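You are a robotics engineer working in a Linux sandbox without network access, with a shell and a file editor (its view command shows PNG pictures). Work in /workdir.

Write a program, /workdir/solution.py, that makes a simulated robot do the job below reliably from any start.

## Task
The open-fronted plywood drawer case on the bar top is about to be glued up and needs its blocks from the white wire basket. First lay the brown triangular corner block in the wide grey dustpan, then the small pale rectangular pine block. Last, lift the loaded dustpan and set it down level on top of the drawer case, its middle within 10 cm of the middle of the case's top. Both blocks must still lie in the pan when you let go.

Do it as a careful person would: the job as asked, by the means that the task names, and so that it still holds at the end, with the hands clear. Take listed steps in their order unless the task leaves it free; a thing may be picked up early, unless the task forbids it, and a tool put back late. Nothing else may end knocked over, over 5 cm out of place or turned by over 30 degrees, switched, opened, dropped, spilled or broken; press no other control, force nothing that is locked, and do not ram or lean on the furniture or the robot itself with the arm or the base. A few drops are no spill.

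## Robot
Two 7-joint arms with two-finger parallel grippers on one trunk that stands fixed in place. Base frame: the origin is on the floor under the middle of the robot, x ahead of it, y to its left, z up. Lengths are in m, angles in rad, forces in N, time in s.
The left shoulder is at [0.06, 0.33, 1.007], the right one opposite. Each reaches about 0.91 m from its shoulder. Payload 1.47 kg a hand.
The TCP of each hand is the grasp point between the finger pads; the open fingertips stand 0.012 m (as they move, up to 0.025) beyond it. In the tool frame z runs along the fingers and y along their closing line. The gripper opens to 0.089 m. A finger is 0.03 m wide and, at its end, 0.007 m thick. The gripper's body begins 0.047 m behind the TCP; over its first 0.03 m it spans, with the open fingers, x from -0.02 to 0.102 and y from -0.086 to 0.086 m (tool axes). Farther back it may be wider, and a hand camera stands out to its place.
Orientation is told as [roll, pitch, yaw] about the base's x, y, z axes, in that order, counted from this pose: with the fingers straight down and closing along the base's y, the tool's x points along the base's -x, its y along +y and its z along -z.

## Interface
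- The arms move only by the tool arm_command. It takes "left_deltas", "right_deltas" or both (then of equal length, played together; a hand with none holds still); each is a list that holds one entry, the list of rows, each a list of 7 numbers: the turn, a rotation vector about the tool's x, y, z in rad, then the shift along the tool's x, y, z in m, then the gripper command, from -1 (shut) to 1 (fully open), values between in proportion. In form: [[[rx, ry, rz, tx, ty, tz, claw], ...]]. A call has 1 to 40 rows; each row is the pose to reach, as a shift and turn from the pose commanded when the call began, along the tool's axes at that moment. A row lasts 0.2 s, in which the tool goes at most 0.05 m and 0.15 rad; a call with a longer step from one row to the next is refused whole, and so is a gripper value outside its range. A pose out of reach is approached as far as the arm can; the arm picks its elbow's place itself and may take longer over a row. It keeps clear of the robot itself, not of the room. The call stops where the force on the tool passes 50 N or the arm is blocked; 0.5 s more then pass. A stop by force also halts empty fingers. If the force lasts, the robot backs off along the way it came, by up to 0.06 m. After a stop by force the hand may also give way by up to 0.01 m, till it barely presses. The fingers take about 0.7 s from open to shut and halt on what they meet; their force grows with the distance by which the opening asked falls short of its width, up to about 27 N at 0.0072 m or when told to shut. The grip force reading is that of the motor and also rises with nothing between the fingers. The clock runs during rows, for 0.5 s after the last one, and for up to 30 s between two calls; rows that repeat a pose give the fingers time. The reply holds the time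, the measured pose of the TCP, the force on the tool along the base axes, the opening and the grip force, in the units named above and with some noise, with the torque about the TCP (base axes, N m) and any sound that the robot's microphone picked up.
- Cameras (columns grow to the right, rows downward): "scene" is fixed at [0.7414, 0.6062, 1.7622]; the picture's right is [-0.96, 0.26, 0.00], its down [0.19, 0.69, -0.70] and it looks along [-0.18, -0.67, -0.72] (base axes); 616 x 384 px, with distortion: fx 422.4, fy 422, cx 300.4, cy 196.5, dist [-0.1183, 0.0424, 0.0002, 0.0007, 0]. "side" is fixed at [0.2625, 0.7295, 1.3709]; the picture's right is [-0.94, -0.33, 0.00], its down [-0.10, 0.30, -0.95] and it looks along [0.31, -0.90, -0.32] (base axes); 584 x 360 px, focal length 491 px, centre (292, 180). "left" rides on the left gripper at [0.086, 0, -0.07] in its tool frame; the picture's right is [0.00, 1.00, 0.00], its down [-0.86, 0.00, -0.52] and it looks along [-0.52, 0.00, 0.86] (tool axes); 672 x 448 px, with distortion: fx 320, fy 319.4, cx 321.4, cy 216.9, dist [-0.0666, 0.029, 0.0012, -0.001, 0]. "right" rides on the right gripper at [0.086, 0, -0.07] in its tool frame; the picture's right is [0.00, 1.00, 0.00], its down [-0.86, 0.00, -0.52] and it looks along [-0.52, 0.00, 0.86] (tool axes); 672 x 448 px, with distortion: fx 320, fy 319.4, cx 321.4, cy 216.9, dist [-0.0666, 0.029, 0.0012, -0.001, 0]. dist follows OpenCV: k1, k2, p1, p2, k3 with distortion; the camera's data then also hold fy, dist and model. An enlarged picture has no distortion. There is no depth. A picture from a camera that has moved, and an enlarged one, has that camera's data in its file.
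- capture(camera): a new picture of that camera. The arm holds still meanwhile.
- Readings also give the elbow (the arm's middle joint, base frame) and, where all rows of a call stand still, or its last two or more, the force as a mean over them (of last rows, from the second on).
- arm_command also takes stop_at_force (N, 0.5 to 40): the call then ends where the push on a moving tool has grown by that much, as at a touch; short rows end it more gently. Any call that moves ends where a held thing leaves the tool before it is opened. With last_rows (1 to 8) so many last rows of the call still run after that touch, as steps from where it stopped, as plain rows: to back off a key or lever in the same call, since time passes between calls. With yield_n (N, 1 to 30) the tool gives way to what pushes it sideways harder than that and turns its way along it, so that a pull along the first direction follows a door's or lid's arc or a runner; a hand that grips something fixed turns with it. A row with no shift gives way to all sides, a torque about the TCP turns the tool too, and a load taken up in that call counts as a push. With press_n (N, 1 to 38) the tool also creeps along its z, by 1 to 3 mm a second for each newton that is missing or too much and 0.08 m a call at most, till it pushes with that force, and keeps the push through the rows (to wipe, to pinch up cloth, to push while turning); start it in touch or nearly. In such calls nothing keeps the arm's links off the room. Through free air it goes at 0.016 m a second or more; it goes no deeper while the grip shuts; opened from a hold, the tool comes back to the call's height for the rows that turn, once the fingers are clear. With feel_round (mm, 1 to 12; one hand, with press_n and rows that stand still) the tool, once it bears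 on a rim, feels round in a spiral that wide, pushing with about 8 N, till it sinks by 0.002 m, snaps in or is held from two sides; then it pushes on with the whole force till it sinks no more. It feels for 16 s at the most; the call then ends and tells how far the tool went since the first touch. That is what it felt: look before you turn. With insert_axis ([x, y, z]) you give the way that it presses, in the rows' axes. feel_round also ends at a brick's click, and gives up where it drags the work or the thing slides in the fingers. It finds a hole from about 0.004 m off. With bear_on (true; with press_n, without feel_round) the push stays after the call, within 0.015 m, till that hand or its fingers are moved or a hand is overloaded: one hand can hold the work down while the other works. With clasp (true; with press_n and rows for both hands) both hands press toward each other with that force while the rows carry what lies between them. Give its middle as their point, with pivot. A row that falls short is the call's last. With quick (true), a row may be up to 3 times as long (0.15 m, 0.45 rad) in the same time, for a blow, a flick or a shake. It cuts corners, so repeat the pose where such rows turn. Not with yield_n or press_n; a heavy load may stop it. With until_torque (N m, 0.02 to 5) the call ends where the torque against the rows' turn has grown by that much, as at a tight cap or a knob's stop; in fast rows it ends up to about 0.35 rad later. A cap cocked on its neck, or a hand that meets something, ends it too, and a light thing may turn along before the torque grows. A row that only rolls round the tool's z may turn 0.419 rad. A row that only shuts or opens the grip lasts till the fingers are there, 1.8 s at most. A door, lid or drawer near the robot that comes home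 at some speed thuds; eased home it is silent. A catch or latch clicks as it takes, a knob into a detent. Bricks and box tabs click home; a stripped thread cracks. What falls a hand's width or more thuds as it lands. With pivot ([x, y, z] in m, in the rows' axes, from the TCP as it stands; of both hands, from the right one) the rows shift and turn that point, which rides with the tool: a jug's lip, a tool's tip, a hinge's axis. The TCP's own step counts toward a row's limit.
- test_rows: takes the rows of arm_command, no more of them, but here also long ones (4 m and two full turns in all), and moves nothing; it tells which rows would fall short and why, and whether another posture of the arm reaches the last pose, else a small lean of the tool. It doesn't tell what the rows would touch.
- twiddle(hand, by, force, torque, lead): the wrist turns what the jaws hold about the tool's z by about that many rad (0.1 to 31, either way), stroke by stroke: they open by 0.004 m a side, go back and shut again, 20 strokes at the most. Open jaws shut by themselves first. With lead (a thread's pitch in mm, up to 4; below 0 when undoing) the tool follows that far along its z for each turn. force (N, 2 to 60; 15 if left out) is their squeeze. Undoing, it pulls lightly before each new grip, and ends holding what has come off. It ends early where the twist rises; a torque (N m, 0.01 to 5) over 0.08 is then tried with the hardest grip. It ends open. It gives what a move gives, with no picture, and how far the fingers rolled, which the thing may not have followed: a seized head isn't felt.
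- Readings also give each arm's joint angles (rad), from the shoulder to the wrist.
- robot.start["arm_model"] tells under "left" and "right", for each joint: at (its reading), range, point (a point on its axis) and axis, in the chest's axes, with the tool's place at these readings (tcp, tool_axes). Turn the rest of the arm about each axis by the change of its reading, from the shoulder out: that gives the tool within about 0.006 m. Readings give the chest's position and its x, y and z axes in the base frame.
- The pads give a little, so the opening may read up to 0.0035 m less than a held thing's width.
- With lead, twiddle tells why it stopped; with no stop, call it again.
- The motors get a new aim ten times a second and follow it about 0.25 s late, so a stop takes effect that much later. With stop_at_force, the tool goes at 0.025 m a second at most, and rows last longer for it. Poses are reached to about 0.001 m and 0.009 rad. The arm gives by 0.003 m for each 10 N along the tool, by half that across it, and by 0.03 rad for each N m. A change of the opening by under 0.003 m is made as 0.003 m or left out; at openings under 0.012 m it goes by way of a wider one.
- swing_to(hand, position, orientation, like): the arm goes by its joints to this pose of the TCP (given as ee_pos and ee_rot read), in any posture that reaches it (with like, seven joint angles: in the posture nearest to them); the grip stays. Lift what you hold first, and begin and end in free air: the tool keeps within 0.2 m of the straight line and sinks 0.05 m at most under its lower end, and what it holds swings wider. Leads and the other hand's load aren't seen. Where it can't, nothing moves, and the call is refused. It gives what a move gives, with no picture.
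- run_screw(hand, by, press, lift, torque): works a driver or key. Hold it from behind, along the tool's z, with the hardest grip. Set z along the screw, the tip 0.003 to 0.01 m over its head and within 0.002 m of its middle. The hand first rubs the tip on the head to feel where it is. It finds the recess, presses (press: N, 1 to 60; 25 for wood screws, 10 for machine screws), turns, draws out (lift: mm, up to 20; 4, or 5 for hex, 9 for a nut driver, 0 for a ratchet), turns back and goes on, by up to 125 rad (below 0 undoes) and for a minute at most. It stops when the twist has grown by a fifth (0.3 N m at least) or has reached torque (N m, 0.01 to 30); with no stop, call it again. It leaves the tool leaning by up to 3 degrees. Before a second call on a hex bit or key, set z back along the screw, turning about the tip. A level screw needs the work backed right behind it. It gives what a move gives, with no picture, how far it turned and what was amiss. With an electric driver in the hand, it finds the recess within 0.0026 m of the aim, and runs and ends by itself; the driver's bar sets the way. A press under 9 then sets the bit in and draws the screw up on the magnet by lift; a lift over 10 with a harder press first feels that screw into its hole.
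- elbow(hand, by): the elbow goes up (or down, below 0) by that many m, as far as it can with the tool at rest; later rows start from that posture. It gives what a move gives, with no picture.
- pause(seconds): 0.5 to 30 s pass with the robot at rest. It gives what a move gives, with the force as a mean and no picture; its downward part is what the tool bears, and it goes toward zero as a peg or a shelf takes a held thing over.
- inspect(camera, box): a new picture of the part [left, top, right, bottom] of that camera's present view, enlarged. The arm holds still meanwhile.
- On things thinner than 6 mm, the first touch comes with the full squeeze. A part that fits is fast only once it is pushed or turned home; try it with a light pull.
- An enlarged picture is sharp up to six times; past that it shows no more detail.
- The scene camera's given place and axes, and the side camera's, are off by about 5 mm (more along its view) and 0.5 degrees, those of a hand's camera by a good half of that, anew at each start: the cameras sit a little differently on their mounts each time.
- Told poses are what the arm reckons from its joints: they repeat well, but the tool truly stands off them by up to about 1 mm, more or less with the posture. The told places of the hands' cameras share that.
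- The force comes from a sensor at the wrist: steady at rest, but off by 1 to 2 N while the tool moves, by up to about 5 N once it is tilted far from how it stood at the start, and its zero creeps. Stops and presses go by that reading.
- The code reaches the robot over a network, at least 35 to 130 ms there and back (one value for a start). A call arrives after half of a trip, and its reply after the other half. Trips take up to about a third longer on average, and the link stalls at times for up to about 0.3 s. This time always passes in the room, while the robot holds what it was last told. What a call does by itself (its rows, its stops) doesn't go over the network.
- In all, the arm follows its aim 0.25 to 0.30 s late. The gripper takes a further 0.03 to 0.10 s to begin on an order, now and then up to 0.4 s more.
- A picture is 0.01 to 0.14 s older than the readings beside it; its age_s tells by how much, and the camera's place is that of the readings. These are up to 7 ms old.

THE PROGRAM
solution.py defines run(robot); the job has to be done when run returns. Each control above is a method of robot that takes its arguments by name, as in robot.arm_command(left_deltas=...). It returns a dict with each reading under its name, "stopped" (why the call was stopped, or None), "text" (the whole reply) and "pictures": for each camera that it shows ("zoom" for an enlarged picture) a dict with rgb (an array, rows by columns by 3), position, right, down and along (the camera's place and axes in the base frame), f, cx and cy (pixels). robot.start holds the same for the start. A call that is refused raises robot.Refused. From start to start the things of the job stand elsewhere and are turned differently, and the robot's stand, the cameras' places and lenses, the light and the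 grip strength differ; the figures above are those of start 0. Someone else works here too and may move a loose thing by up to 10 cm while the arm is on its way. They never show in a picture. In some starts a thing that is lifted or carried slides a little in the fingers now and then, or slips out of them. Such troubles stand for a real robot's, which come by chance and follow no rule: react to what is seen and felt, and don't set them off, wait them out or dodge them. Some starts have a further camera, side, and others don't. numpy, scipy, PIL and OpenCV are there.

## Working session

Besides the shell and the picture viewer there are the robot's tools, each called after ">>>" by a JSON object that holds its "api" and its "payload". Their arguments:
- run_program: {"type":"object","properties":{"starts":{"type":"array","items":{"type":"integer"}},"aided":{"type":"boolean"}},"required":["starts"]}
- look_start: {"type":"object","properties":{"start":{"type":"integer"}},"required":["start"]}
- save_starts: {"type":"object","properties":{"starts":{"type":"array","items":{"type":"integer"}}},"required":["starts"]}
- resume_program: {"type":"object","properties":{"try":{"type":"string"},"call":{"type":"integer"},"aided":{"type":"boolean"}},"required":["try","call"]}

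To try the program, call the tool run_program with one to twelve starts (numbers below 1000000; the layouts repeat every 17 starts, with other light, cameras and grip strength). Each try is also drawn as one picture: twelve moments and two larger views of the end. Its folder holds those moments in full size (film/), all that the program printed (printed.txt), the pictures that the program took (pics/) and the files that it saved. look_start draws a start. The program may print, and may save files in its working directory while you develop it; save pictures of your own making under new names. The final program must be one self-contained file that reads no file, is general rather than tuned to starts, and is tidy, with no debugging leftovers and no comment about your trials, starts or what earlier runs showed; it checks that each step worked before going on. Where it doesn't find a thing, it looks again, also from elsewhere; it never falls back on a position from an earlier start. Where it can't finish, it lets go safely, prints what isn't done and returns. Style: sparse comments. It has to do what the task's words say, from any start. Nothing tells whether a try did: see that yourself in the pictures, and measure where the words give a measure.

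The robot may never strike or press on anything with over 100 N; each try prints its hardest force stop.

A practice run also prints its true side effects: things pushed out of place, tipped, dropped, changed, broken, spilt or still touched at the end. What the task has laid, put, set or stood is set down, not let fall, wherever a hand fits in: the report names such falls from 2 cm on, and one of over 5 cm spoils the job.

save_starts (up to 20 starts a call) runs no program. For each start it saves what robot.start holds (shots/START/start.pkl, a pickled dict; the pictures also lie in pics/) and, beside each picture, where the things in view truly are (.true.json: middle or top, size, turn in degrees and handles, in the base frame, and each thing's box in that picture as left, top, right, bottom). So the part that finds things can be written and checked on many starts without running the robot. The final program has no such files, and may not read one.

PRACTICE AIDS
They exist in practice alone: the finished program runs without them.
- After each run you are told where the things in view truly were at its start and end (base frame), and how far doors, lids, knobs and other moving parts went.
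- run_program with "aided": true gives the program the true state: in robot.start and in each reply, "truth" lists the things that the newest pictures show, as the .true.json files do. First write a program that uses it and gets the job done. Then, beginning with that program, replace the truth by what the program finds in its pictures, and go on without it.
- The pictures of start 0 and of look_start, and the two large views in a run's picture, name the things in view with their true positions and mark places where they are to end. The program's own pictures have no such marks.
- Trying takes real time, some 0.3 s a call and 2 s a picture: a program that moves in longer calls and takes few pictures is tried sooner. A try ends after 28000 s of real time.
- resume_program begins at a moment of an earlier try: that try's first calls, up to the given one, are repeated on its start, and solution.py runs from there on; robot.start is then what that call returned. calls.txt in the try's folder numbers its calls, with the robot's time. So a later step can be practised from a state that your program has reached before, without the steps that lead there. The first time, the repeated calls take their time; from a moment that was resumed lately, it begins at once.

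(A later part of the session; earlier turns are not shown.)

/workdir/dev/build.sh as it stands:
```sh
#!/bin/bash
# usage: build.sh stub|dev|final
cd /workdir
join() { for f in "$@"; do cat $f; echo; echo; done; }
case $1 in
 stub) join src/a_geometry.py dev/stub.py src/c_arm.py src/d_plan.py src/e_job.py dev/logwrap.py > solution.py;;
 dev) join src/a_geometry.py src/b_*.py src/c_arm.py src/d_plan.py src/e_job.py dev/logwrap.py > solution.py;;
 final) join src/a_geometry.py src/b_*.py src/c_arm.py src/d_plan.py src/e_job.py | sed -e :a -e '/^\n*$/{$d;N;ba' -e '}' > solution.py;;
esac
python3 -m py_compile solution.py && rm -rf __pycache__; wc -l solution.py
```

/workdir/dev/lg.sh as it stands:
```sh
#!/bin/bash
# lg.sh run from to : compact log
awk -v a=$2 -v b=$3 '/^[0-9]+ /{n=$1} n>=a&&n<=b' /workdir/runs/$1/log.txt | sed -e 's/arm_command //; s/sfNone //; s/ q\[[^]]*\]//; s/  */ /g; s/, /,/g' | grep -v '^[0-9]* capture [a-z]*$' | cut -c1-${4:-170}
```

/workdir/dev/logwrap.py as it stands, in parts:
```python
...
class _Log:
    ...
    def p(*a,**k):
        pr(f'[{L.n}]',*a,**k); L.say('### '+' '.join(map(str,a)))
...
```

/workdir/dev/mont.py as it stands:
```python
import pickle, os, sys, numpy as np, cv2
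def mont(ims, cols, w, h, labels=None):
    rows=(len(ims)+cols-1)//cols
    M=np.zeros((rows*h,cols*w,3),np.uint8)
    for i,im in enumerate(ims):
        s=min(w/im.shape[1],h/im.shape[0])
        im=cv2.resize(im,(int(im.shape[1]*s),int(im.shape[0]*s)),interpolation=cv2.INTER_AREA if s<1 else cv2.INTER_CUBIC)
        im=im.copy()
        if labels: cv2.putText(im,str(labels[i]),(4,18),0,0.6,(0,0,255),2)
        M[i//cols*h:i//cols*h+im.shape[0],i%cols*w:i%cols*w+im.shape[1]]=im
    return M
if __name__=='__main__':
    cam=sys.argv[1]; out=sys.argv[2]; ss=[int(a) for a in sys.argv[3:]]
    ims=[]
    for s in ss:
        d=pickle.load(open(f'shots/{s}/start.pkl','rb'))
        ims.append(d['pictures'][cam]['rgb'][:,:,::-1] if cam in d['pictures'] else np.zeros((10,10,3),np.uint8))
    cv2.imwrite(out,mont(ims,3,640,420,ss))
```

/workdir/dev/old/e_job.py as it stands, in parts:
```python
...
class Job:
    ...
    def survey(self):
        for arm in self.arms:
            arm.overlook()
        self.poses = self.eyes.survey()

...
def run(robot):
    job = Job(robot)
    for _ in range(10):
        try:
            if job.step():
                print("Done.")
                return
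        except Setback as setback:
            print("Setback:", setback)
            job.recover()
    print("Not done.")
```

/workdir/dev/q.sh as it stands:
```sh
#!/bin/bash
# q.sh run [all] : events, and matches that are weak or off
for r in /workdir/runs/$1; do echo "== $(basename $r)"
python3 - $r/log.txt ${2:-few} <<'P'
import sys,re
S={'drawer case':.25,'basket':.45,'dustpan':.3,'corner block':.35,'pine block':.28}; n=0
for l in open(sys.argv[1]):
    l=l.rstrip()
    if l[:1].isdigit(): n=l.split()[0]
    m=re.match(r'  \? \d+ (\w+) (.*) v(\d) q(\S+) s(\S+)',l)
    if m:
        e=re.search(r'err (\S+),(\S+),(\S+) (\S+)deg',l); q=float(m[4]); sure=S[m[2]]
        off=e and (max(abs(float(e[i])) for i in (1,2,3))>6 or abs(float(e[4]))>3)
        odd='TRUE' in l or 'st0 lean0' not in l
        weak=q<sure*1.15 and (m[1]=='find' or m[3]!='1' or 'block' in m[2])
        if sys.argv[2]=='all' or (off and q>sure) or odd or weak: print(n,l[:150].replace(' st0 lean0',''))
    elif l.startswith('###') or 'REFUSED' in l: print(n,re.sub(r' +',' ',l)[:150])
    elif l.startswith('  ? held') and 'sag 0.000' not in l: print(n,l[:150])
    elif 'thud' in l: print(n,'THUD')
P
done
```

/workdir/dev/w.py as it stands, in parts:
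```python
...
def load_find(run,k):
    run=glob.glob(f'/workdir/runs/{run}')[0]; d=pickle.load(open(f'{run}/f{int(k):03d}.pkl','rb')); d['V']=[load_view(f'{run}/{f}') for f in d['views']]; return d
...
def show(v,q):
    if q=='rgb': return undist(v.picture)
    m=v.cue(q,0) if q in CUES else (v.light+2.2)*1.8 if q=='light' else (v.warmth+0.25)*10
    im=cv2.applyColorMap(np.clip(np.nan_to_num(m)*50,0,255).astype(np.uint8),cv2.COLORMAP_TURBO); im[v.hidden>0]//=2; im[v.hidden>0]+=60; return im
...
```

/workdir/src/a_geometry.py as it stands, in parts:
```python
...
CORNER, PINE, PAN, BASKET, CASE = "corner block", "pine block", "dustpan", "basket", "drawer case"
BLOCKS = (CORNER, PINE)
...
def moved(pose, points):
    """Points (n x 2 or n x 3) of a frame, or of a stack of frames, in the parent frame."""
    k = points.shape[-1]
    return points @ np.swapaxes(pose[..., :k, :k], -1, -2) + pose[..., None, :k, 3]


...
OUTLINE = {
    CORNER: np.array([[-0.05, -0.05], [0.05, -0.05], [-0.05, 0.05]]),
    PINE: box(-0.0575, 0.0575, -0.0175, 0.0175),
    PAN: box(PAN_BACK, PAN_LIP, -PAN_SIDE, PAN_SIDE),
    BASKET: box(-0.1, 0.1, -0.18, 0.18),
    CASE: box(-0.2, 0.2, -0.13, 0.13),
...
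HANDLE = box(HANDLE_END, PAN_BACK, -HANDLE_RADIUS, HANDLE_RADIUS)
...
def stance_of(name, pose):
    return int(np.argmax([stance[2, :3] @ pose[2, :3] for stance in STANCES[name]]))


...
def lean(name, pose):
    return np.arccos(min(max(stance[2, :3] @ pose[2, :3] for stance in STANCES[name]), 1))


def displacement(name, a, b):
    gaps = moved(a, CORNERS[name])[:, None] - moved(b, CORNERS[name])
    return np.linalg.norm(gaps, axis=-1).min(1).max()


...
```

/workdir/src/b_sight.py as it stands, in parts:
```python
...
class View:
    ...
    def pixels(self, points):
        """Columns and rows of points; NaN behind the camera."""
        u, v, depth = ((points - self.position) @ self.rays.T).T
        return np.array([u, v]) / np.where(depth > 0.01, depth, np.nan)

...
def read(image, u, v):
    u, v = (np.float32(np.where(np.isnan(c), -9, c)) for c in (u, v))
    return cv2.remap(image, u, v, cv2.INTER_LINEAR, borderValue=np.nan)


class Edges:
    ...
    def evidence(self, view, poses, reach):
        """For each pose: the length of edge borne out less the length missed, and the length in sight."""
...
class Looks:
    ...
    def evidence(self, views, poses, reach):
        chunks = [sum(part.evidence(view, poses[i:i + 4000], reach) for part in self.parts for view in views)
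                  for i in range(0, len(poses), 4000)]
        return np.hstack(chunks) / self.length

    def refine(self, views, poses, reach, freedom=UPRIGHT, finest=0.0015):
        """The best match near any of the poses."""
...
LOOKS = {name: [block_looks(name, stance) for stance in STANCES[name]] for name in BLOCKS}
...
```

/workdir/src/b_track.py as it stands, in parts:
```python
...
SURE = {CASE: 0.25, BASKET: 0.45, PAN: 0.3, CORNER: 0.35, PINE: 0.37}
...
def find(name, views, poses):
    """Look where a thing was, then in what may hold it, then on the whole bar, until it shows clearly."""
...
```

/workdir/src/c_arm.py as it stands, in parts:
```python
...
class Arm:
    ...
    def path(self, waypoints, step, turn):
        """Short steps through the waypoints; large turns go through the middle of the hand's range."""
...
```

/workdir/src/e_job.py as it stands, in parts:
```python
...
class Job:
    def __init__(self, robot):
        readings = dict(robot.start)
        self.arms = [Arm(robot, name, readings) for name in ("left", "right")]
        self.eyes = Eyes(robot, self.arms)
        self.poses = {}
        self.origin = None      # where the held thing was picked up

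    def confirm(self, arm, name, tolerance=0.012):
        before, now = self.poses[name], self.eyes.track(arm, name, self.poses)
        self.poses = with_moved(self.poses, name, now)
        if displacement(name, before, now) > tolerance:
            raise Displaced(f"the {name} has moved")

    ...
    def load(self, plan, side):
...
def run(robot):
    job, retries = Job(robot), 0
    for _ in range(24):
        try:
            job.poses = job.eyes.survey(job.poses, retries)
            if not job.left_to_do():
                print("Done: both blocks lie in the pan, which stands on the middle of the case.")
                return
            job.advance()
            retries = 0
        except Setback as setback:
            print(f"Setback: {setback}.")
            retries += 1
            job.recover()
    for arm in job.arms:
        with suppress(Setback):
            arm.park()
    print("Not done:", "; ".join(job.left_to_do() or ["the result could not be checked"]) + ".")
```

View /workdir/dev/m1.png

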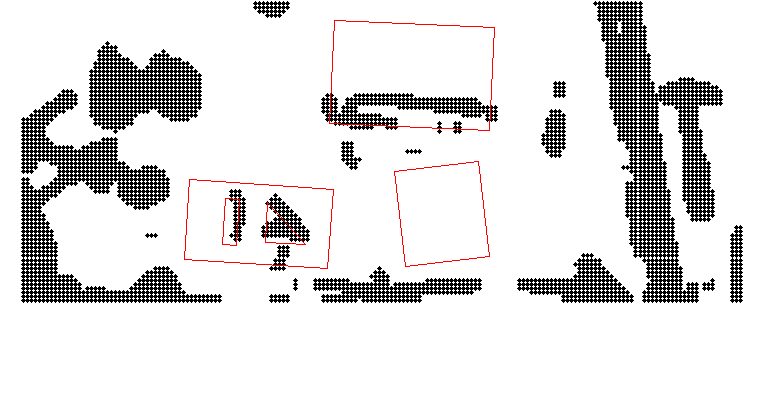

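```bash
cd /workdir && cat > dev/refind.py <<'E'
import sys
exec(open('/workdir/dev/w.py').read().split("if __name__")[0])
from multiprocessing import Pool
cv2.setNumThreads(1)
def one(a):
    run,k,fresh=a; d=load_find(run,k); n=d['name']; P=dict(d['poses'])
    if fresh: P.pop(n,None)
    t=time.time(); m=find(n,d['V'],P); T=d['true']
    e=displacement(n,m.pose,T) if T is not None else -1
    return run,k,n,fresh,m.quality,m.seen,e,stance_of(n,m.pose),np.degrees(lean(n,m.pose)),time.time()-t
jobs=[]
for pat in sys.argv[1:]:
  for r in sorted(glob.glob('/workdir/runs/'+pat)):
    seen=set()
    for f in sorted(glob.glob(r+'/f[0-9]*.pkl')):
        d=pickle.load(open(f,'rb'))
        if d['fn']=='find' and d['name'] in BLOCKS and d['true'] is not None:
            key=(d['name'],tuple(np.round(d['true'][:3,3],2)),len(d['views']))
            if key in seen: continue
            seen.add(key); jobs+=[(os.path.basename(r),int(f[-7:-4]),fr) for fr in ((1,0) if d['name'] in d['poses'] else (1,))]
print(len(jobs))
with Pool(2) as p: R=p.map(one,jobs,chunksize=2)
for n in BLOCKS:
    q=np.array([r[4] for r in R if r[2]==n and r[6]<0.012]); print(n,len(q),np.percentile(q,[0,5,25,50]).round(2),'time',np.mean([r[9] for r in R if r[2]==n]).round(1))
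for r in R:
    if r[6]>0.012 or r[7] or r[8]>1 or r[4]<1.3*SURE[r[2]]: print(*[round(float(x),3) if isinstance(x,(float,np.floating)) else x for x in r])
E
export OMP_NUM_THREADS=1 OPENBLAS_NUM_THREADS=1; time python3 dev/refind.py '016_*' '017_*' '020_*'
```

```text
132
corner block 74 [0.38 0.43 0.53 0.61] time 2.1
pine block 58 [0.49 0.54 0.61 0.65] time 1.9
017_start31 38 corner block 1 0.45 1.684 0.003 0 0.0 5.777
017_start31 38 corner block 0 0.45 1.684 0.003 0 0.0 5.975
020_start37 12 corner block 1 0.448 1.532 0.004 0 0.0 5.794
020_start37 12 corner block 0 0.448 1.532 0.004 0 0.0 6.148
020_start37 19 corner block 1 0.376 1.588 0.004 0 0.0 5.738
020_start37 19 corner block 0 0.376 1.588 0.004 0 0.0 6.093
020_start38 11 corner block 1 0.395 1.504 0.003 0 0.0 5.786
020_start38 11 corner block 0 0.395 1.504 0.003 0 0.0 6.019
real	2m16.463s
user	4m21.892s
sys	0m2.069s
```

```bash
cd /workdir && python3 - <<'E'
p='/workdir/src/e_job.py'; s=open(p).read()
s=s.replace('''        self.origin = None      # where the held thing was picked up
''','''        self.origin = None      # where the held thing was picked up
        self.retries = 0        # setbacks since the last step that worked
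''')
s=s.replace("if displacement(name, before, now) > tolerance:","if displacement(name, before, now) > tolerance + 0.003 * self.retries:")
s=s.replace("job, retries = Job(robot), 0","job = Job(robot)").replace("survey(job.poses, retries)","survey(job.poses, job.retries)").replace("            retries = 0\n","            job.retries = 0\n").replace("            retries += 1","            job.retries += 1")
open(p,'w').write(s)
E
tail -22 src/e_job.py; python3 dev/offplan.py | grep -A1 None; dev/build.sh dev; sed -i "s/'pine block':.28/'pine block':.37/" dev/q.sh
```

```text
        plan = require(plan_shift(arms, poses, blocks, self.eyes.clutter(poses)), "the pan is out of reach")
        return self.carry(plan, onto_case=False)


def run(robot):
    job = Job(robot)
    for _ in range(24):
        try:
            job.poses = job.eyes.survey(job.poses, job.retries)
            if not job.left_to_do():
                print("Done: both blocks lie in the pan, which stands on the middle of the case.")
                return
            job.advance()
            job.retries = 0
        except Setback as setback:
            print(f"Setback: {setback}.")
            job.retries += 1
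            job.recover()
    for arm in job.arms:
        with suppress(Setback):
            arm.park()
    print("Not done:", "; ".join(job.left_to_do() or ["the result could not be checked"]) + ".")
== 0 None 0.28
  shift [ 0.523 -0.42 ] 74 right c0.61 grip [-0.068  0.     0.04 ] [ 0. 45.  0.] goal [ 0.5   -0.26   0.895] 89 0.99
--
== 1 None 0.74
  shift [ 0.417 -0.456] -80 right c1.86 grip [-0.041 -0.032  0.033] [90. 10.  0.] goal [ 0.46  -0.356  0.895] 175 1.16
--
== 5 None 0.75
  shift [ 0.507 -0.092] -83 right c1.53 grip [-0.041 -0.032  0.033] [90. 10.  0.] goal [ 0.48  -0.052  0.895] -8 2.03
--
== 10 None 0.19
  shift [ 0.57  -0.378] 90 right c0.64 grip [-0.068  0.     0.04 ] [ 0. 45.  0.] goal [ 0.56  -0.258  0.895] 90 0.88
--
== 14 None 0.19
  shift [ 0.533 -0.248] -65 right c0.58 grip [-0.068  0.     0.04 ] [ 0. 45.  0.] goal [ 0.44  -0.108  0.895] -5 1.26
1328 solution.py
```

>>> {"api": "run_program", "payload": {"starts": [37,42,43,44,46,47,48,49,50,51], "aided": true}}

```text
start 37: the program ran to its end; ended at 211 s after 120 calls; force stops 0; side effects: none; picture: runs/021_start37/film.png
truly, at the start (base frame, m): corner block middle [0.45, 0.49, 0.92], turned -90.0 degrees; dustpan middle [0.453, 0.087, 0.927], turned -70.0 degrees; pine block middle [0.45, 0.63, 0.91], turned 0.0 degrees; plywood drawer case middle [0.828, 0.095, 0.965], turned 92.0 degrees; glass program button middle [0.3, 0.272, 0.815], slid to -0.0 (shut 0.0, open 0.002); rapid program button middle [0.3, 0.248, 0.815], slid to -0.0 (shut 0.0, open 0.002); eco program button middle [0.3, 0.295, 0.815], slid to -0.0 (shut 0.0, open 0.002); dishwasher start button middle [0.3, 0.08, 0.819], slid to -0.0 (shut 0.0, open 0.002); rinse program button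 middle [0.3, 0.225, 0.815], slid to -0.0 (shut 0.0, open 0.002); normal program button middle [0.3, 0.319, 0.815], slid to -0.0 (shut 0.0, open 0.002); heavy program button middle [0.3, 0.342, 0.815], slid to -0.0 (shut 0.0, open 0.002); cancel button middle [0.3, 0.175, 0.815], slid to -0.0 (shut 0.0, open 0.002); freezer basket middle [0.45, 0.56, 0.98], turned 0.0 degrees
truly, at the end (base frame, m): corner block middle [0.781, 0.068, 1.059], turned 173.0 degrees; dustpan middle [0.828, 0.131, 1.068], turned -87.0 degrees; pine block middle [0.885, 0.074, 1.049], turned -119.0 degrees; plywood drawer case middle [0.828, 0.095, 0.965], turned 92.0 degrees
truly, parts that move: glass program button slides from 0 (shut) to 2 (open) mm: -0 at the start, -0 to -0 on the way, -0 at the end; rapid program button slides from 0 (shut) to 2 (open) mm: -0 at the start, -0 to -0 on the way, -0 at the end; eco program button slides from 0 (shut) to 2 (open) mm: -0 at the start, -0 to -0 on the way, -0 at the end; dishwasher start button slides from 0 (shut) to 2 (open) mm: -0 at the start, -0 to -0 on the way, -0 at the end; rinse program button slides from 0 (shut) to 2 (open) mm: -0 at the start, -0 to -0 on the way, -0 at the end; normal program button slides from 0 (shut) to 2 (open) mm: -0 at the start, -0 to -0 on the way, -0 at the end; heavy program button slides from 0 (shut) to 2 (open) mm: -0 at the start, -0 to -0 on the way, -0 at the end; cancel button slides from 0 (shut) to 2 (open) mm: -0 at the start, -0 to -0 on the way, -0 at the end
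[26] Setback: the corner block slipped out of the fingers.
[80] Setback: the dustpan slipped out of the fingers.
[120] Done: both blocks lie in the pan, which stands on the middle of the case.

start 42: the program ran to its end; ended at 177 s after 101 calls; force stops 0; side effects: none; picture: runs/021_start42/film.png
truly, at the start (base frame, m): corner block middle [0.495, 0.187, 0.92], turned -90.0 degrees; dustpan middle [0.52, -0.278, 0.927], turned 90.0 degrees; pine block middle [0.488, 0.327, 0.91], turned 1.0 degrees; plywood drawer case middle [0.853, -0.067, 0.965], turned 87.0 degrees; freezer basket middle [0.49, 0.257, 0.98], turned 1.0 degrees; dishwasher start button middle [0.35, -0.22, 0.819], slid to -0.0 (shut 0.0, open 0.002)
truly, at the end (base frame, m): corner block middle [0.884, -0.096, 1.059], turned -91.0 degrees; dustpan middle [0.821, -0.064, 1.068], turned -3.0 degrees; pine block middle [0.878, -0.001, 1.05], turned -165.0 degrees; plywood drawer case middle [0.853, -0.067, 0.965], turned 87.0 degrees; freezer basket middle [0.49, 0.257, 0.98], turned 1.0 degrees
truly, parts that move: dishwasher start button slides from 0 (shut) to 2 (open) mm: -0 at the start, -0 to -0 on the way, -0 at the end; tape hook slides from 0 (shut) to 600 (open) mm: -0 at the start, -0 to -0 on the way, -0 at the end; tape measure lock slides from 0 (shut) to 13 (open) mm: 0 at the start, 0 to 0 on the way, 0 at the end; started nail slides from 0 (shut) to 20 (open) mm: 20 at the start, 20 to 20 on the way, 20 at the end; short bar clamp trigger turns from 0 (shut) to 24 (open) degrees: -0 at the start, -0 to -0 on the way, -0 at the end; short bar clamp release button slides from 0 (shut) to 3 (open) mm: -0 at the start, -0 to -0 on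 the way, -0 at the end; short bar clamp jaw slides from 0 (shut) to 167 (open) mm: 15 at the start, 15 to 15 on the way, 15 at the end; cordless driver trigger slides from 0 (shut) to 8 (open) mm: -0 at the start, -0 to -0 on the way, -0 at the end
[101] Done: both blocks lie in the pan, which stands on the middle of the case.

start 43: the program ran to its end; ended at 226 s after 123 calls; force stops 0; side effects: none; picture: runs/021_start43/film.png
truly, at the start (base frame, m): corner block middle [0.55, 0.14, 0.92], turned -90.0 degrees; dustpan middle [0.55, -0.211, 0.927], turned -174.0 degrees; pine block middle [0.55, 0.28, 0.91], turned 0.0 degrees; plywood drawer case middle [0.885, -0.18, 0.965], turned -88.0 degrees; freezer basket middle [0.55, 0.21, 0.98], turned 0.0 degrees; heavy program button middle [0.4, -0.008, 0.815], slid to -0.0 (shut 0.0, open 0.002); normal program button middle [0.4, -0.032, 0.815], slid to -0.0 (shut 0.0, open 0.002); dishwasher start button middle [0.4, -0.27, 0.819], slid to -0.0 (shut 0.0, open 0.002); rinse program button middle [0.4, -0.126, 0.815], slid to -0.0 (shut 0.0, open 0.002); eco program button middle [0.4, -0.055, 0.815], slid to -0.0 (shut 0.0, open 0.002); rapid program button middle [0.4, -0.102, 0.815], slid to -0.0 (shut 0.0, open 0.002); glass program button middle [0.4, -0.079, 0.815], slid to -0.0 (shut 0.0, open 0.002)
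truly, at the end (base frame, m): corner block middle [0.827, -0.134, 1.06], turned 71.0 degrees; dustpan middle [0.878, -0.215, 1.068], turned 92.0 degrees; pine block middle [0.928, -0.15, 1.049], turned -132.0 degrees; plywood drawer case middle [0.885, -0.18, 0.965], turned -88.0 degrees; freezer basket middle [0.55, 0.21, 0.98], turned 0.0 degrees
truly, parts that move: heavy program button slides from 0 (shut) to 2 (open) mm: -0 at the start, -0 to -0 on the way, -0 at the end; normal program button slides from 0 (shut) to 2 (open) mm: -0 at the start, -0 to -0 on the way, -0 at the end; dishwasher start button slides from 0 (shut) to 2 (open) mm: -0 at the start, -0 to -0 on the way, -0 at the end; rinse program button slides from 0 (shut) to 2 (open) mm: -0 at the start, -0 to -0 on the way, -0 at the end; eco program button slides from 0 (shut) to 2 (open) mm: -0 at the start, -0 to -0 on the way, -0 at the end; rapid program button slides from 0 (shut) to 2 (open) mm: -0 at the start, -0 to -0 on the way, -0 at the end; glass program button slides from 0 (shut) to 2 (open) mm: -0 at the start, -0 to -0 on the way, -0 at the end; tape hook slides from 0 (shut) to 600 (open) mm: -0 at the start, -0 to -0 on the way, -0 at the end
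[21] Setback: the corner block slipped out of the fingers.
[52] Setback: the corner block slipped out of the fingers.
[123] Done: both blocks lie in the pan, which stands on the middle of the case.

start 44: the program ran to its end; ended at 253 s after 129 calls; force stops 0; side effects: none; picture: runs/021_start44/film.png
truly, at the start (base frame, m): corner block middle [0.55, 0.09, 0.92], turned -90.0 degrees; dustpan middle [0.57, -0.378, 0.927], turned 90.0 degrees; pine block middle [0.55, 0.23, 0.91], turned 0.0 degrees; plywood drawer case middle [0.903, -0.253, 0.965], turned -102.0 degrees; freezer basket middle [0.55, 0.16, 0.98], turned 0.0 degrees
truly, at the end (base frame, m): corner block middle [0.938, -0.301, 1.059], turned -86.0 degrees; dustpan middle [0.875, -0.246, 1.068], turned -12.0 degrees; pine block middle [0.939, -0.196, 1.049], turned -160.0 degrees; plywood drawer case middle [0.903, -0.253, 0.965], turned -102.0 degrees; freezer basket middle [0.55, 0.16, 0.98], turned 0.0 degrees
truly, parts that move: half driven screw slides from 0 (shut) to 16 (open) mm: 9.7 at the start, 9.7 to 9.7 on the way, 9.7 at the end; started screw slides from 0 (shut) to 16 (open) mm: 0.1 at the start, 0.1 to 0.1 on the way, 0.1 at the end; tape hook slides from 0 (shut) to 600 (open) mm: -0 at the start, -0 to -0 on the way, -0 at the end; dishwasher door turns from 0 (shut) to 88 (open) degrees: 0 at the start, 0 to 0 on the way, 0 at the end; tape measure lock slides from 0 (shut) to 13 (open) mm: 0 at the start, 0 to 0 on the way, 0 at the end; short bar clamp trigger turns from 0 (shut) to 24 (open) degrees: -0 at the start, -0 to -0 on the way, -0 at the end; short bar clamp release button slides from 0 (shut) to 3 (open) mm: -0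 at the start, -0 to -0 on the way, -0 at the end; short bar clamp jaw slides from 0 (shut) to 167 (open) mm: 15 at the start, 15 to 15 on the way, 15 at the end
[8] carry dustpan
[129] Done: both blocks lie in the pan, which stands on the middle of the case.

start 46: the program ran to its end; ended at 176 s after 103 calls; force stops 0; side effects: none; picture: runs/021_start46/film.png
truly, at the start (base frame, m): corner block middle [0.45, 0.49, 0.92], turned -90.0 degrees; dustpan middle [0.434, -0.012, 0.927], turned 7.0 degrees; pine block middle [0.45, 0.63, 0.91], turned 0.0 degrees; plywood drawer case middle [0.835, 0.243, 0.965], turned 94.0 degrees; dishwasher start button middle [0.3, 0.08, 0.819], slid to -0.0 (shut 0.0, open 0.002); cancel button middle [0.3, 0.175, 0.815], slid to -0.0 (shut 0.0, open 0.002); glass program button middle [0.3, 0.271, 0.815], slid to -0.0 (shut 0.0, open 0.002); rapid program button middle [0.3, 0.248, 0.815], slid to -0.0 (shut 0.0, open 0.002); eco program button middle [0.3, 0.295, 0.815], slid to -0.0 (shut 0.0, open 0.002); rinse program button middle [0.3, 0.224, 0.815], slid to -0.0 (shut 0.0, open 0.002)
truly, at the end (base frame, m): corner block middle [0.858, 0.191, 1.058], turned -101.0 degrees; dustpan middle [0.801, 0.246, 1.068], turned 4.0 degrees; pine block middle [0.859, 0.3, 1.05], turned -41.0 degrees; plywood drawer case middle [0.835, 0.243, 0.965], turned 94.0 degrees; started nail middle [0.718, 0.175, 1.035], slid to 0.02 (shut 0.0, open 0.02)
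truly, parts that move: dishwasher start button slides from 0 (shut) to 2 (open) mm: -0 at the start, -0 to -0 on the way, -0 at the end; cancel button slides from 0 (shut) to 2 (open) mm: -0 at the start, -0 to -0 on the way, -0 at the end; glass program button slides from 0 (shut) to 2 (open) mm: -0 at the start, -0 to -0 on the way, -0 at the end; rapid program button slides from 0 (shut) to 2 (open) mm: -0 at the start, -0 to -0 on the way, -0 at the end; eco program button slides from 0 (shut) to 2 (open) mm: -0 at the start, -0 to -0 on the way, -0 at the end; rinse program button slides from 0 (shut) to 2 (open) mm: -0 at the start, -0 to -0 on the way, -0 at the end; started nail slides from 0 (shut) to 20 (open) mm: 20 at the start, 20 to 20 on the way, 20 at the end; tape hook slides from 0 (shut) to 600 (open) mm: -0 at the start, -0 to -0 on the way, -0 at the end
[103] Done: both blocks lie in the pan, which stands on the middle of the case.

start 47: the program ran to its end; ended at 235 s after 118 calls; force stops 0; side effects: none; picture: runs/021_start47/film.png
truly, at the start (base frame, m): corner block middle [0.55, 0.14, 0.92], turned -90.0 degrees; dustpan middle [0.498, -0.305, 0.927], turned 94.0 degrees; pine block middle [0.55, 0.28, 0.91], turned 0.0 degrees; plywood drawer case middle [0.896, -0.217, 0.965], turned -108.0 degrees; freezer basket middle [0.55, 0.21, 0.98], turned 0.0 degrees; heavy program button middle [0.4, -0.008, 0.815], slid to -0.0 (shut 0.0, open 0.002); normal program button middle [0.4, -0.031, 0.815], slid to -0.0 (shut 0.0, open 0.002); eco program button middle [0.4, -0.055, 0.815], slid to -0.0 (shut 0.0, open 0.002); glass program button middle [0.4, -0.078, 0.815], slid to -0.0 (shut 0.0, open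 0.002); rapid program button middle [0.4, -0.102, 0.815], slid to -0.0 (shut 0.0, open 0.002)
truly, at the end (base frame, m): corner block middle [0.913, -0.258, 1.059], turned -111.0 degrees; dustpan middle [0.862, -0.208, 1.068], turned -8.0 degrees; pine block middle [0.921, -0.149, 1.049], turned -170.0 degrees; plywood drawer case middle [0.896, -0.217, 0.965], turned -108.0 degrees; freezer basket middle [0.55, 0.21, 0.98], turned 0.0 degrees
truly, parts that move: heavy program button slides from 0 (shut) to 2 (open) mm: -0 at the start, -0 to -0 on the way, -0 at the end; normal program button slides from 0 (shut) to 2 (open) mm: -0 at the start, -0 to -0 on the way, -0 at the end; eco program button slides from 0 (shut) to 2 (open) mm: -0 at the start, -0 to -0 on the way, -0 at the end; glass program button slides from 0 (shut) to 2 (open) mm: -0 at the start, -0 to -0 on the way, -0 at the end; rapid program button slides from 0 (shut) to 2 (open) mm: -0 at the start, -0 to -0 on the way, -0 at the end; tape measure lock slides from 0 (shut) to 13 (open) mm: 0 at the start, 0 to 0 on the way, 0 at the end; half driven screw slides from 0 (shut) to 16 (open) mm: 9.7 at the start, 9.7 to 9.7 on the way, 9.7 at the end; short bar clamp trigger turns from 0 (shut) to 24 (open) degrees: -0 at the start, -0 to -0 on the way, -0 at the end
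[118] Done: both blocks lie in the pan, which stands on the middle of the case.

start 48: the program ran to its end; ended at 234 s after 132 calls; force stops 0; side effects: none; picture: runs/021_start48/film.png
truly, at the start (base frame, m): corner block middle [0.55, 0.19, 0.92], turned -90.0 degrees; dustpan middle [0.533, -0.248, 0.927], turned -65.0 degrees; pine block middle [0.55, 0.33, 0.91], turned 0.0 degrees; plywood drawer case middle [0.888, -0.223, 0.965], turned 95.0 degrees; dishwasher start button middle [0.4, -0.22, 0.819], slid to -0.0 (shut 0.0, open 0.002); cancel button middle [0.4, -0.125, 0.815], slid to -0.0 (shut 0.0, open 0.002); rinse program button middle [0.4, -0.076, 0.815], slid to -0.0 (shut 0.0, open 0.002); rapid program button middle [0.4, -0.052, 0.815], slid to -0.0 (shut 0.0, open 0.002)
truly, at the end (base frame, m): corner block middle [0.881, -0.179, 1.059], turned 109.0 degrees; dustpan middle [0.853, -0.226, 1.068], turned 5.0 degrees; pine block middle [0.908, -0.28, 1.049], turned 5.0 degrees; plywood drawer case middle [0.888, -0.223, 0.965], turned 95.0 degrees; freezer basket middle [0.55, 0.26, 0.98], turned 0.0 degrees
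truly, parts that move: dishwasher start button slides from 0 (shut) to 2 (open) mm: -0 at the start, -0 to -0 on the way, -0 at the end; cancel button slides from 0 (shut) to 2 (open) mm: -0 at the start, -0 to -0 on the way, -0 at the end; rinse program button slides from 0 (shut) to 2 (open) mm: -0 at the start, -0 to -0 on the way, -0 at the end; rapid program button slides from 0 (shut) to 2 (open) mm: -0 at the start, -0 to -0 on the way, -0 at the end; started nail slides from 0 (shut) to 20 (open) mm: 20 at the start, 20 to 20 on the way, 20 at the end; dishwasher door turns from 0 (shut) to 88 (open) degrees: 0 at the start, 0 to 0 on the way, 0 at the end; tape hook slides from 0 (shut) to 600 (open) mm: -0 at the start, -0 to -0 on the way, -0 at the end; tape measure lock slides from 0 (shut) to 13 (open) mm: 0 at the start, 0 to 0 on the way, 0 at the end
[8] carry dustpan
[132] Done: both blocks lie in the pan, which stands on the middle of the case.

start 49: the program ran to its end; ended at 190 s after 111 calls; force stops 0; side effects: none; picture: runs/021_start49/film.png
truly, at the start (base frame, m): corner block middle [0.4, -0.06, 0.92], turned -90.0 degrees; dustpan middle [0.412, -0.47, 0.927], turned 7.0 degrees; pine block middle [0.4, 0.08, 0.91], turned 0.0 degrees; plywood drawer case middle [0.798, -0.34, 0.965], turned -98.0 degrees; freezer basket middle [0.4, 0.01, 0.98], turned 0.0 degrees; rapid program button middle [0.25, -0.302, 0.815], slid to -0.0 (shut 0.0, open 0.002); glass program button middle [0.25, -0.279, 0.815], slid to -0.0 (shut 0.0, open 0.002); rinse program button middle [0.25, -0.326, 0.815], slid to -0.0 (shut 0.0, open 0.002); eco program button middle [0.25, -0.255, 0.815], slid to -0.0 (shut 0.0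, open 0.002); normal program button middle [0.25, -0.232, 0.815], slid to -0.0 (shut 0.0, open 0.002); cancel button middle [0.25, -0.375, 0.815], slid to -0.0 (shut 0.0, open 0.002); heavy program button middle [0.25, -0.208, 0.815], slid to -0.0 (shut 0.0, open 0.002); dishwasher start button middle [0.25, -0.47, 0.819], slid to -0.0 (shut 0.0, open 0.002); tape hook middle [0.433, 0.238, 0.917], slid to -0.0 (shut 0.0, open 0.6)
truly, at the end (base frame, m): corner block middle [0.741, -0.347, 1.059], turned 158.0 degrees; dustpan middle [0.804, -0.299, 1.067], turned -97.0 degrees; pine block middle [0.865, -0.349, 1.049], turned -64.0 degrees; plywood drawer case middle [0.798, -0.34, 0.965], turned -98.0 degrees; half driven screw middle [0.692, -0.518, 1.041], slid to 0.0097 (shut 0.0, open 0.016); short bar clamp release button middle [0.539, 0.418, 0.927], slid to -0.0 (shut 0.0, open 0.003)
truly, parts that move: rapid program button slides from 0 (shut) to 2 (open) mm: -0 at the start, -0 to -0 on the way, -0 at the end; glass program button slides from 0 (shut) to 2 (open) mm: -0 at the start, -0 to -0 on the way, -0 at the end; rinse program button slides from 0 (shut) to 2 (open) mm: -0 at the start, -0 to -0 on the way, -0 at the end; eco program button slides from 0 (shut) to 2 (open) mm: -0 at the start, -0 to -0 on the way, -0 at the end; normal program button slides from 0 (shut) to 2 (open) mm: -0 at the start, -0 to -0 on the way, -0 at the end; cancel button slides from 0 (shut) to 2 (open) mm: -0 at the start, -0 to -0 on the way, -0 at the end; heavy program button slides from 0 (shut) to 2 (open) mm: -0 at the start, -0 to -0 on the way, -0 at the end; dishwasher start button slides from 0 (shut) to 2 (open) mm: -0 at the start, -0 to -0 on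 the way, -0 at the end
[111] Done: both blocks lie in the pan, which stands on the middle of the case.

start 50: the simulator could not run this start; take another

start 51: the program ran to its end; ended at 279 s after 152 calls; force stops 0; side effects: none; picture: runs/021_start51/film.png
truly, at the start (base frame, m): corner block middle [0.55, 0.09, 0.92], turned -90.0 degrees; dustpan middle [0.523, -0.42, 0.927], turned 74.0 degrees; pine block middle [0.55, 0.23, 0.91], turned 0.0 degrees; plywood drawer case middle [0.867, -0.101, 0.965], turned 93.0 degrees; freezer basket middle [0.55, 0.16, 0.98], turned 0.0 degrees; heavy program button middle [0.4, -0.058, 0.815], slid to -0.0 (shut 0.0, open 0.002); normal program button middle [0.4, -0.082, 0.815], slid to -0.0 (shut 0.0, open 0.002); eco program button middle [0.4, -0.105, 0.815], slid to -0.0 (shut 0.0, open 0.002); glass program button middle [0.4, -0.129, 0.815], slid to -0.0 (shut 0.0, open 0.002); rapid program button middle [0.4, -0.152, 0.815], slid to -0.0 (shut 0.0, open 0.002)
truly, at the end (base frame, m): corner block middle [0.91, -0.134, 1.059], turned -70.0 degrees; dustpan middle [0.835, -0.104, 1.068], turned 3.0 degrees; pine block middle [0.879, -0.036, 1.049], turned -144.0 degrees; plywood drawer case middle [0.867, -0.101, 0.965], turned 93.0 degrees; freezer basket middle [0.55, 0.16, 0.98], turned 0.0 degrees
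truly, parts that move: heavy program button slides from 0 (shut) to 2 (open) mm: -0 at the start, -0 to -0 on the way, -0 at the end; normal program button slides from 0 (shut) to 2 (open) mm: -0 at the start, -0 to -0 on the way, -0 at the end; eco program button slides from 0 (shut) to 2 (open) mm: -0 at the start, -0 to -0 on the way, -0 at the end; glass program button slides from 0 (shut) to 2 (open) mm: -0 at the start, -0 to -0 on the way, -0 at the end; rapid program button slides from 0 (shut) to 2 (open) mm: -0 at the start, -0 to -0 on the way, -0 at the end; started nail slides from 0 (shut) to 20 (open) mm: 20 at the start, 20 to 20 on the way, 20 at the end; tape hook slides from 0 (shut) to 600 (open) mm: -0 at the start, -0 to -0 on the way, -0 at the end; tape measure lock slides from 0 (shut) to 13 (open) mm: 0 at the start, 0 to 0 on the way, 0 at the end
[8] carry dustpan
[49] Setback: the corner block slipped out of the fingers.
[152] Done: both blocks lie in the pan, which stands on the middle of the case.
```

```bash
cd /workdir && dev/q.sh '021_*' | grep -v '### load\|Done'; dev/lg.sh 021_start37 76 84 210; dev/lg.sh 021_start43 17 22 210;  dev/lg.sh 021_start43 46 54 210
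```

```text
== 021_start37
24   ? 8 find_near dustpan v1 q0.36 s0.42 at [0.481, 0.069, 0.918] yaw110 err +7,+41,+0 -179.8deg 0.2s
26 THUD
26 ### Setback: the corner block slipped out of the fingers.
69 ### carry dustpan left cost 1.59 grip [-0.041 -0.038 0.035] [90. 40. -0.] open 0.028 goal [0.828 0.135 1.035] -88 () {'onto_case': True}
80 ### Setback: the dustpan slipped out of the fingers.
90 ### carry dustpan left cost 1.52 grip [-0.041 -0.038 0.035] [90. 40. -0.] open 0.028 goal [0.826 0.134 1.035] -87 () {'onto_case': True}
104   ? held sag 0.023 at [0.474, 0.037, 1.109] yaw-75 st0 lean1 err -3,+0,+15 -0.7deg
120   ? 39 find pine block v4 q0.62 s1.94 at [0.887, 0.074, 1.047] yaw-114 err +2,-0,-1 +4.8deg 0.4s
== 021_start42
71 ### carry dustpan right cost 0.81 grip [-0.068 0. 0.04 ] [ 0. 45. 0.] open 0.040 goal [ 0.814 -0.062 1.035] -3 () {'onto_case': True}
101   ? 31 find corner block v4 q0.60 s2.05 at [0.872, -0.075, 1.057] yaw-94 err +4,+4,-1 -3.1deg 0.4s
== 021_start43
21 THUD
21 ### Setback: the corner block slipped out of the fingers.
52 THUD
52 ### Setback: the corner block slipped out of the fingers.
61   ? 19 find corner block v4 q0.60 s3.82 at [0.487, -0.289, 0.917] yaw75 TRUE [0.471, -0.273, 0.92] tilt 177 2.5s
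93   ? 28 find corner block v4 q0.60 s4.16 at [0.486, -0.288, 0.917] yaw75 TRUE [0.471, -0.273, 0.92] tilt 177 0.3s
93 ### carry dustpan right cost 3.23 grip [-0.041 0.038 0.035] [-90. 40. 0.] open 0.028 goal [ 0.876 -0.217 1.035] 92 () {'onto_case': True}
123   ? 37 find corner block v4 q0.59 s2.06 at [0.807, -0.139, 1.057] yaw-21 TRUE [0.827, -0.134, 1.06] tilt 178 0.3s
== 021_start44
8 ### carry dustpan right cost 0.63 grip [-0.068 0. 0.04 ] [ 0. 45. 0.] open 0.040 goal [ 0.56 -0.255 0.895] 90 () {'onto_case': False}
99 ### carry dustpan right cost 0.91 grip [-0.068 0. 0.04 ] [ 0. 45. 0.] open 0.040 goal [ 0.868 -0.243 1.035] -12 () {'onto_case': True}
116   ? 34 find_near drawer case v2 q0.52 s0.93 at [0.914, -0.254, 0.965] yaw79 err +11,-1,-0 +1.4deg 0.2s
129   ? 38 find corner block v4 q0.66 s2.19 at [0.928, -0.286, 1.057] yaw-88 err +8,-1,-1 -1.6deg 0.3s
== 021_start46
73 ### carry dustpan left cost 0.17 grip [-0.068 0. 0.04 ] [ 0. 45. 0.] open 0.040 goal [0.794 0.245 1.035] 4 () {'onto_case': True}
== 021_start47
87 ### carry dustpan right cost 1.29 grip [-0.068 0. 0.04 ] [ 0. 45. 0.] open 0.040 goal [ 0.857 -0.207 1.035] -8 () {'onto_case': True}
== 021_start48
8 ### carry dustpan right cost 0.57 grip [-0.068 0. 0.04 ] [ 0. 45. 0.] open 0.040 goal [ 0.44 -0.107 0.895] -5 () {'onto_case': False}
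101 ### carry dustpan right cost 0.16 grip [-0.068 0. 0.04 ] [ 0. 45. 0.] open 0.040 goal [ 0.847 -0.226 1.035] 5 () {'onto_case': True}
== 021_start49
25   ? 9 find_near dustpan v2 q0.49 s0.84 at [0.484, -0.458, 0.918] yaw8 err +9,+4,+0 +1.0deg 0.3s
28   ? 11 find_near dustpan v2 q0.47 s0.64 at [0.484, -0.457, 0.918] yaw8 err +10,+5,+0 +1.1deg 0.4s
73 ### carry dustpan right cost 2.41 grip [-0.041 -0.038 0.035] [90. 40. -0.] open 0.028 goal [ 0.805 -0.296 1.035] -97 () {'onto_case': True}
== 021_start51
8 ### carry dustpan right cost 0.58 grip [-0.068 0. 0.04 ] [ 0. 45. 0.] open 0.040 goal [ 0.52 -0.258 0.895] 89 () {'onto_case': False}
49 THUD
49 ### Setback: the corner block slipped out of the fingers.
121 ### carry dustpan right cost 0.69 grip [-0.068 0. 0.04 ] [ 0. 45. 0.] open 0.040 goal [ 0.828 -0.103 1.035] 3 () {'onto_case': True}
76 left n1 t138.9 p[0.3694,0.1008,0.9762] r[ 0. 40. -160.] e1.29 gap0.0275 F[1.1,-0.3,0.0] T[0.04,0.14,0.06] 
77 left n12 sf5 t142.0 p[0.4046,0.1147,0.9299] r[ 0. 40. -160.] e1.29 gap0.0275 F[1.0,-0.3,0.2] T[0.03,0.16,0.04] 
78 left n1 t143.3 p[0.405,0.1146,0.9301] r[ 0. 40. -160.] e1.29 gap0.0029 F[1.0,0.2,0.3] T[0.05,0.14,0.07] 
 ~ corner block [0.417,0.016,0.918] yaw -175.0 tilt 0 z [0.898,0.937]
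 ~ pine block [0.516,0.056,0.908] yaw -100.0 tilt 0 z [0.898,0.918]
79 left n6 t145.2 p[0.4048,0.1138,0.9549] r[ 0. 40. -160.] e1.29 gap0.0032 F[1.0,-0.3,-3.7] T[0.29,0.34,0.05] 
 ~ corner block [0.417,0.015,0.942] yaw -175.0 tilt 0 z [0.923,0.961]
 ~ dustpan [0.454,0.085,0.952] yaw -70.0 tilt 0 z [0.918,0.985]
 ~ pine block [0.516,0.055,0.933] yaw -99.0 tilt 0 z [0.923,0.942]
80 left n10 t146.8 p[0.4043,0.115,1.0554] r[ 1. 40. -160.] e1.28 gap0.0 F[1.0,-0.2,-0.1] T[0.05,0.13,0.04] stopped in row 6 (left hand): the held thing left the tool; the commanded pose is now the 
 ~ corner block [0.423,0.023,0.918] yaw -174.0 tilt 0 z [0.898,0.937]
 ~ dustpan [0.455,0.095,0.927] yaw -75.0 tilt 0 z [0.895,0.959]
 ~ pine block [0.524,0.051,0.908] yaw -106.0 tilt 0 z [0.898,0.918]
### Setback: the dustpan slipped out of the fingers.
81 left n3 t148.1 p[0.4037,0.1148,1.1702] r[ 1. 40. -160.] e1.28 gap0.0 F[0.9,-0.4,0.1] T[0.04,0.13,0.05] 
82 swing_to left n0 t151.2 p[0.4499,0.4502,1.4095] r[ 0. 57. -180.] e1.28 gap0.0 F[1.5,-0.4,0.0] T[0.05,0.12,0.06] 
83 left n1 t152.7 p[0.4499,0.45,1.4093] r[ 0. 57. -180.] e1.28 gap0.0888 F[1.5,-0.6,0.1] T[0.06,0.13,0.07] 
17 left n1 t45.4 p[0.5245,0.1648,0.9272] r[-0. 25. 44.] e1.27 gap0.0708 F[0.9,0.1,1.9] T[0.06,0.11,0.0] 
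18 left n3 t46.6 p[0.5243,0.1652,0.9466] r[-0. 25. 44.] e1.27 gap0.0708 F[0.8,0.2,-0.2] T[0.02,0.08,-0.01] 
 ~ corner block [0.549,0.14,0.94] yaw -90.0 tilt 1 z [0.92,0.959]
19 left n7 t48.8 p[0.5246,0.1637,1.1115] r[-0. 25. 45.] e1.27 gap0.0708 F[0.9,0.4,0.0] T[0.0,0.09,0.0] 
 ~ corner block [0.55,0.139,1.105] yaw -90.0 tilt 1 z [1.085,1.124]
20 right n1 t49.6 p[0.42,-0.5598,1.3798] r[ 0. 57. -145.] e1.30 gap0.0888 F[0.2,-0.4,-0.2] T[0.04,-0.01,0.05] 
21 left n2 t51.2 p[0.5249,0.1638,1.183] r[-3. 24. 44.] e1.27 gap0.0 F[0.9,0.2,1.3] T[0.02,0.08,-0.01] stopped in row 2 (left hand): the held thing left the tool; the commanded pose is now the |heard: thud
 ~ corner block [0.574,0.127,0.92] yaw -90.0 tilt 0 z [0.901,0.939]
### Setback: the corner block slipped out of the fingers.
22 swing_to left n0 t53.9 p[0.45,0.4504,1.4107] r[ 1. 57. -180.] e1.28 gap0.0 F[0.8,-1.4,-0.4] T[0.11,0.0,0.17] 
46 left n13 sf5 t96.4 p[0.5503,0.1547,0.9253] r[ -0. 15. -135.] e1.29 gap0.0888 F[-0.3,-0.3,0.0] T[0.05,-0.04,0.0] 
47 left n1 t98.1 p[0.5503,0.1546,0.9256] r[ -0. 15. -135.] e1.29 gap0.0708 F[-0.4,-0.2,0.0] T[0.01,-0.05,0.0] 
48 left n3 t99.3 p[0.5496,0.1542,0.9454] r[ -0. 15. -135.] e1.29 gap0.0708 F[-0.3,-0.2,-1.1] T[0.04,-0.04,0.0] 
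 ~ corner block [0.573,0.127,0.94] yaw -90.0 tilt 0 z [0.92,0.959]
49 left n7 t101.3 p[0.5503,0.1549,1.1117] r[ -0. 15. -135.] e1.30 gap0.0708 F[-0.2,-0.4,-1.4] T[0.07,-0.04,0.0] 
 ~ corner block [0.574,0.128,1.106] yaw -90.0 tilt 0 z [1.087,1.125]
50 right n1 t102.1 p[0.4198,-0.5603,1.3801] r[ 0. 57. -145.] e1.30 gap0.0888 F[0.6,-0.1,-0.4] T[0.04,0.01,0.06] 
51 left n2 t103.3 p[0.5494,0.1556,1.182] r[ -0. 15. -135.] e1.29 gap0.0708 F[-0.4,-0.2,-1.1] T[0.05,-0.05,0.0] 
 ~ corner block [0.573,0.129,1.176] yaw -90.0 tilt 0 z [1.157,1.195]
52 left n15 t106.4 p[0.5273,-0.136,1.1727] r[ 3. 28. 162.] e1.27 gap0.0 F[1.4,-0.6,-0.4] T[0.07,0.14,0.01] stopped in row 12 (left hand): the held thing left the tool; the commanded pose is now the |heard: thud
 ~ corner block [0.471,-0.273,0.92] yaw 165.0 tilt 177 z [0.899,0.941]
 ~ dustpan [0.549,-0.216,0.927] yaw -173.0 tilt 0 z [0.895,0.959]
### Setback: the corner block slipped out of the fingers.
53 swing_to left n0 t108.0 p[0.4502,0.1413,1.4095] r[ 0. 57. -180.] e1.29 gap0.0 F[0.9,-1.1,-0.1] T[0.1,0.04,0.14] 
54 left n1 t109.4 p[0.4501,0.1402,1.4099] r[ 0. 57. -180.] e1.29 gap0.0888 F[1.1,-1.1,-0.3] T[0.09,0.03,0.14] 
```

```bash
cd /workdir && dev/lg.sh 021_start37 20 27 200; python3 - <<'E'
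exec(open('/workdir/dev/w.py').read().split("if __name__")[0])
d=load_find('021_start37',8); v=d['V'][0]; ims=[]
for pose,c in ((d['true'],(0,255,0)),(d['pose'],(0,0,255))):
    print([np.round(p.evidence(v,pose[None],0.003)[:,0],2) for p in LOOKS[PAN][0].parts])
for q in ('rgb','grey'):
    im=show(v,q)
    for pose,c in ((d['true'],(0,255,0)),(d['pose'],(0,0,255))):
        for o,z in ((OUTLINE[PAN],0.02),(HANDLE,0.047)):
            cv2.polylines(im,[np.int32(v.pixels(moved(pose,np.insert(o,2,z,1))).T)],True,c,1)
    ims.append(im)
cv2.imwrite('/workdir/dev/m1.png',np.hstack(ims))
m=LOOKS[PAN][0].refine([v],d['poses'][PAN][None],0.008); print(m.quality,m.seen)
E
```

```text
20 right n1 t42.9 p[0.4201,-0.56,1.3803] r[ -0. 57. -146.] e1.30 gap0.0888 F[0.1,-0.1,-0.1] T[0.01,-0.01,0.02] 
21 left n2 t44.0 p[0.4248,0.5154,1.1802] r[ -0. -10. -135.] e1.30 gap0.0707 F[0.1,-0.4,-1.8] T[0.07,0.03,0.0] 
 ~ corner block [0.451,0.49,1.175] yaw -90.0 tilt 0 z [1.156,1.194]
22 left n15 t47.8 p[0.4375,0.0454,1.171] r[ -0. -10. 140.] e1.28 gap0.0707 F[-0.1,-0.4,-1.5] T[0.08,-0.02,-0.01] 
 ~ corner block [0.415,0.017,1.16] yaw -175.0 tilt 0 z [1.141,1.18]
23 left n3 t49.1 p[0.4386,0.0463,1.0818] r[ 0. -10. 140.] e1.29 gap0.0707 F[-0.5,-0.4,-1.3] T[0.08,-0.06,-0.02] 
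 ~ corner block [0.416,0.018,1.071] yaw -175.0 tilt 0 z [1.052,1.091]
 ? 8 find_near dustpan v1 q0.36 s0.42 at [0.481,0.069,0.918] yaw110 st0 lean0 err +7,+41,+0 -179.8deg 0.2s
25 right n1 t50.4 p[0.4197,-0.5599,1.379] r[ 0. 58. -145.] e1.30 gap0.0888 F[0.1,-0.2,0.0] T[0.02,0.01,0.03] 
26 left n3 t51.8 p[0.4367,0.0458,1.1693] r[ 0. -10. 140.] e1.28 gap0.0 F[-0.1,-0.5,-0.2] T[0.08,-0.01,-0.01] stopped in row 3 (left hand): the held thing left the tool; the commanded pose is now the |
 ~ corner block [0.416,0.018,0.918] yaw -175.0 tilt 0 z [0.898,0.937]
### Setback: the corner block slipped out of the fingers.
27 left n2 t53.0 p[0.4368,0.0456,1.2397] r[ -0. 1. 140.] e1.29 gap0.0 F[-0.2,-0.3,-0.1] T[0.03,-0.03,-0.02] 
[array([0.17, 0.26], dtype=float32), array([0.02, 0.13], dtype=float32), array([0.06, 0.09], dtype=float32)]
[array([0.16, 0.3 ], dtype=float32), array([0., 0.], dtype=float32), array([0.23, 0.46], dtype=float32)]
0.25985387 0.2651078
```

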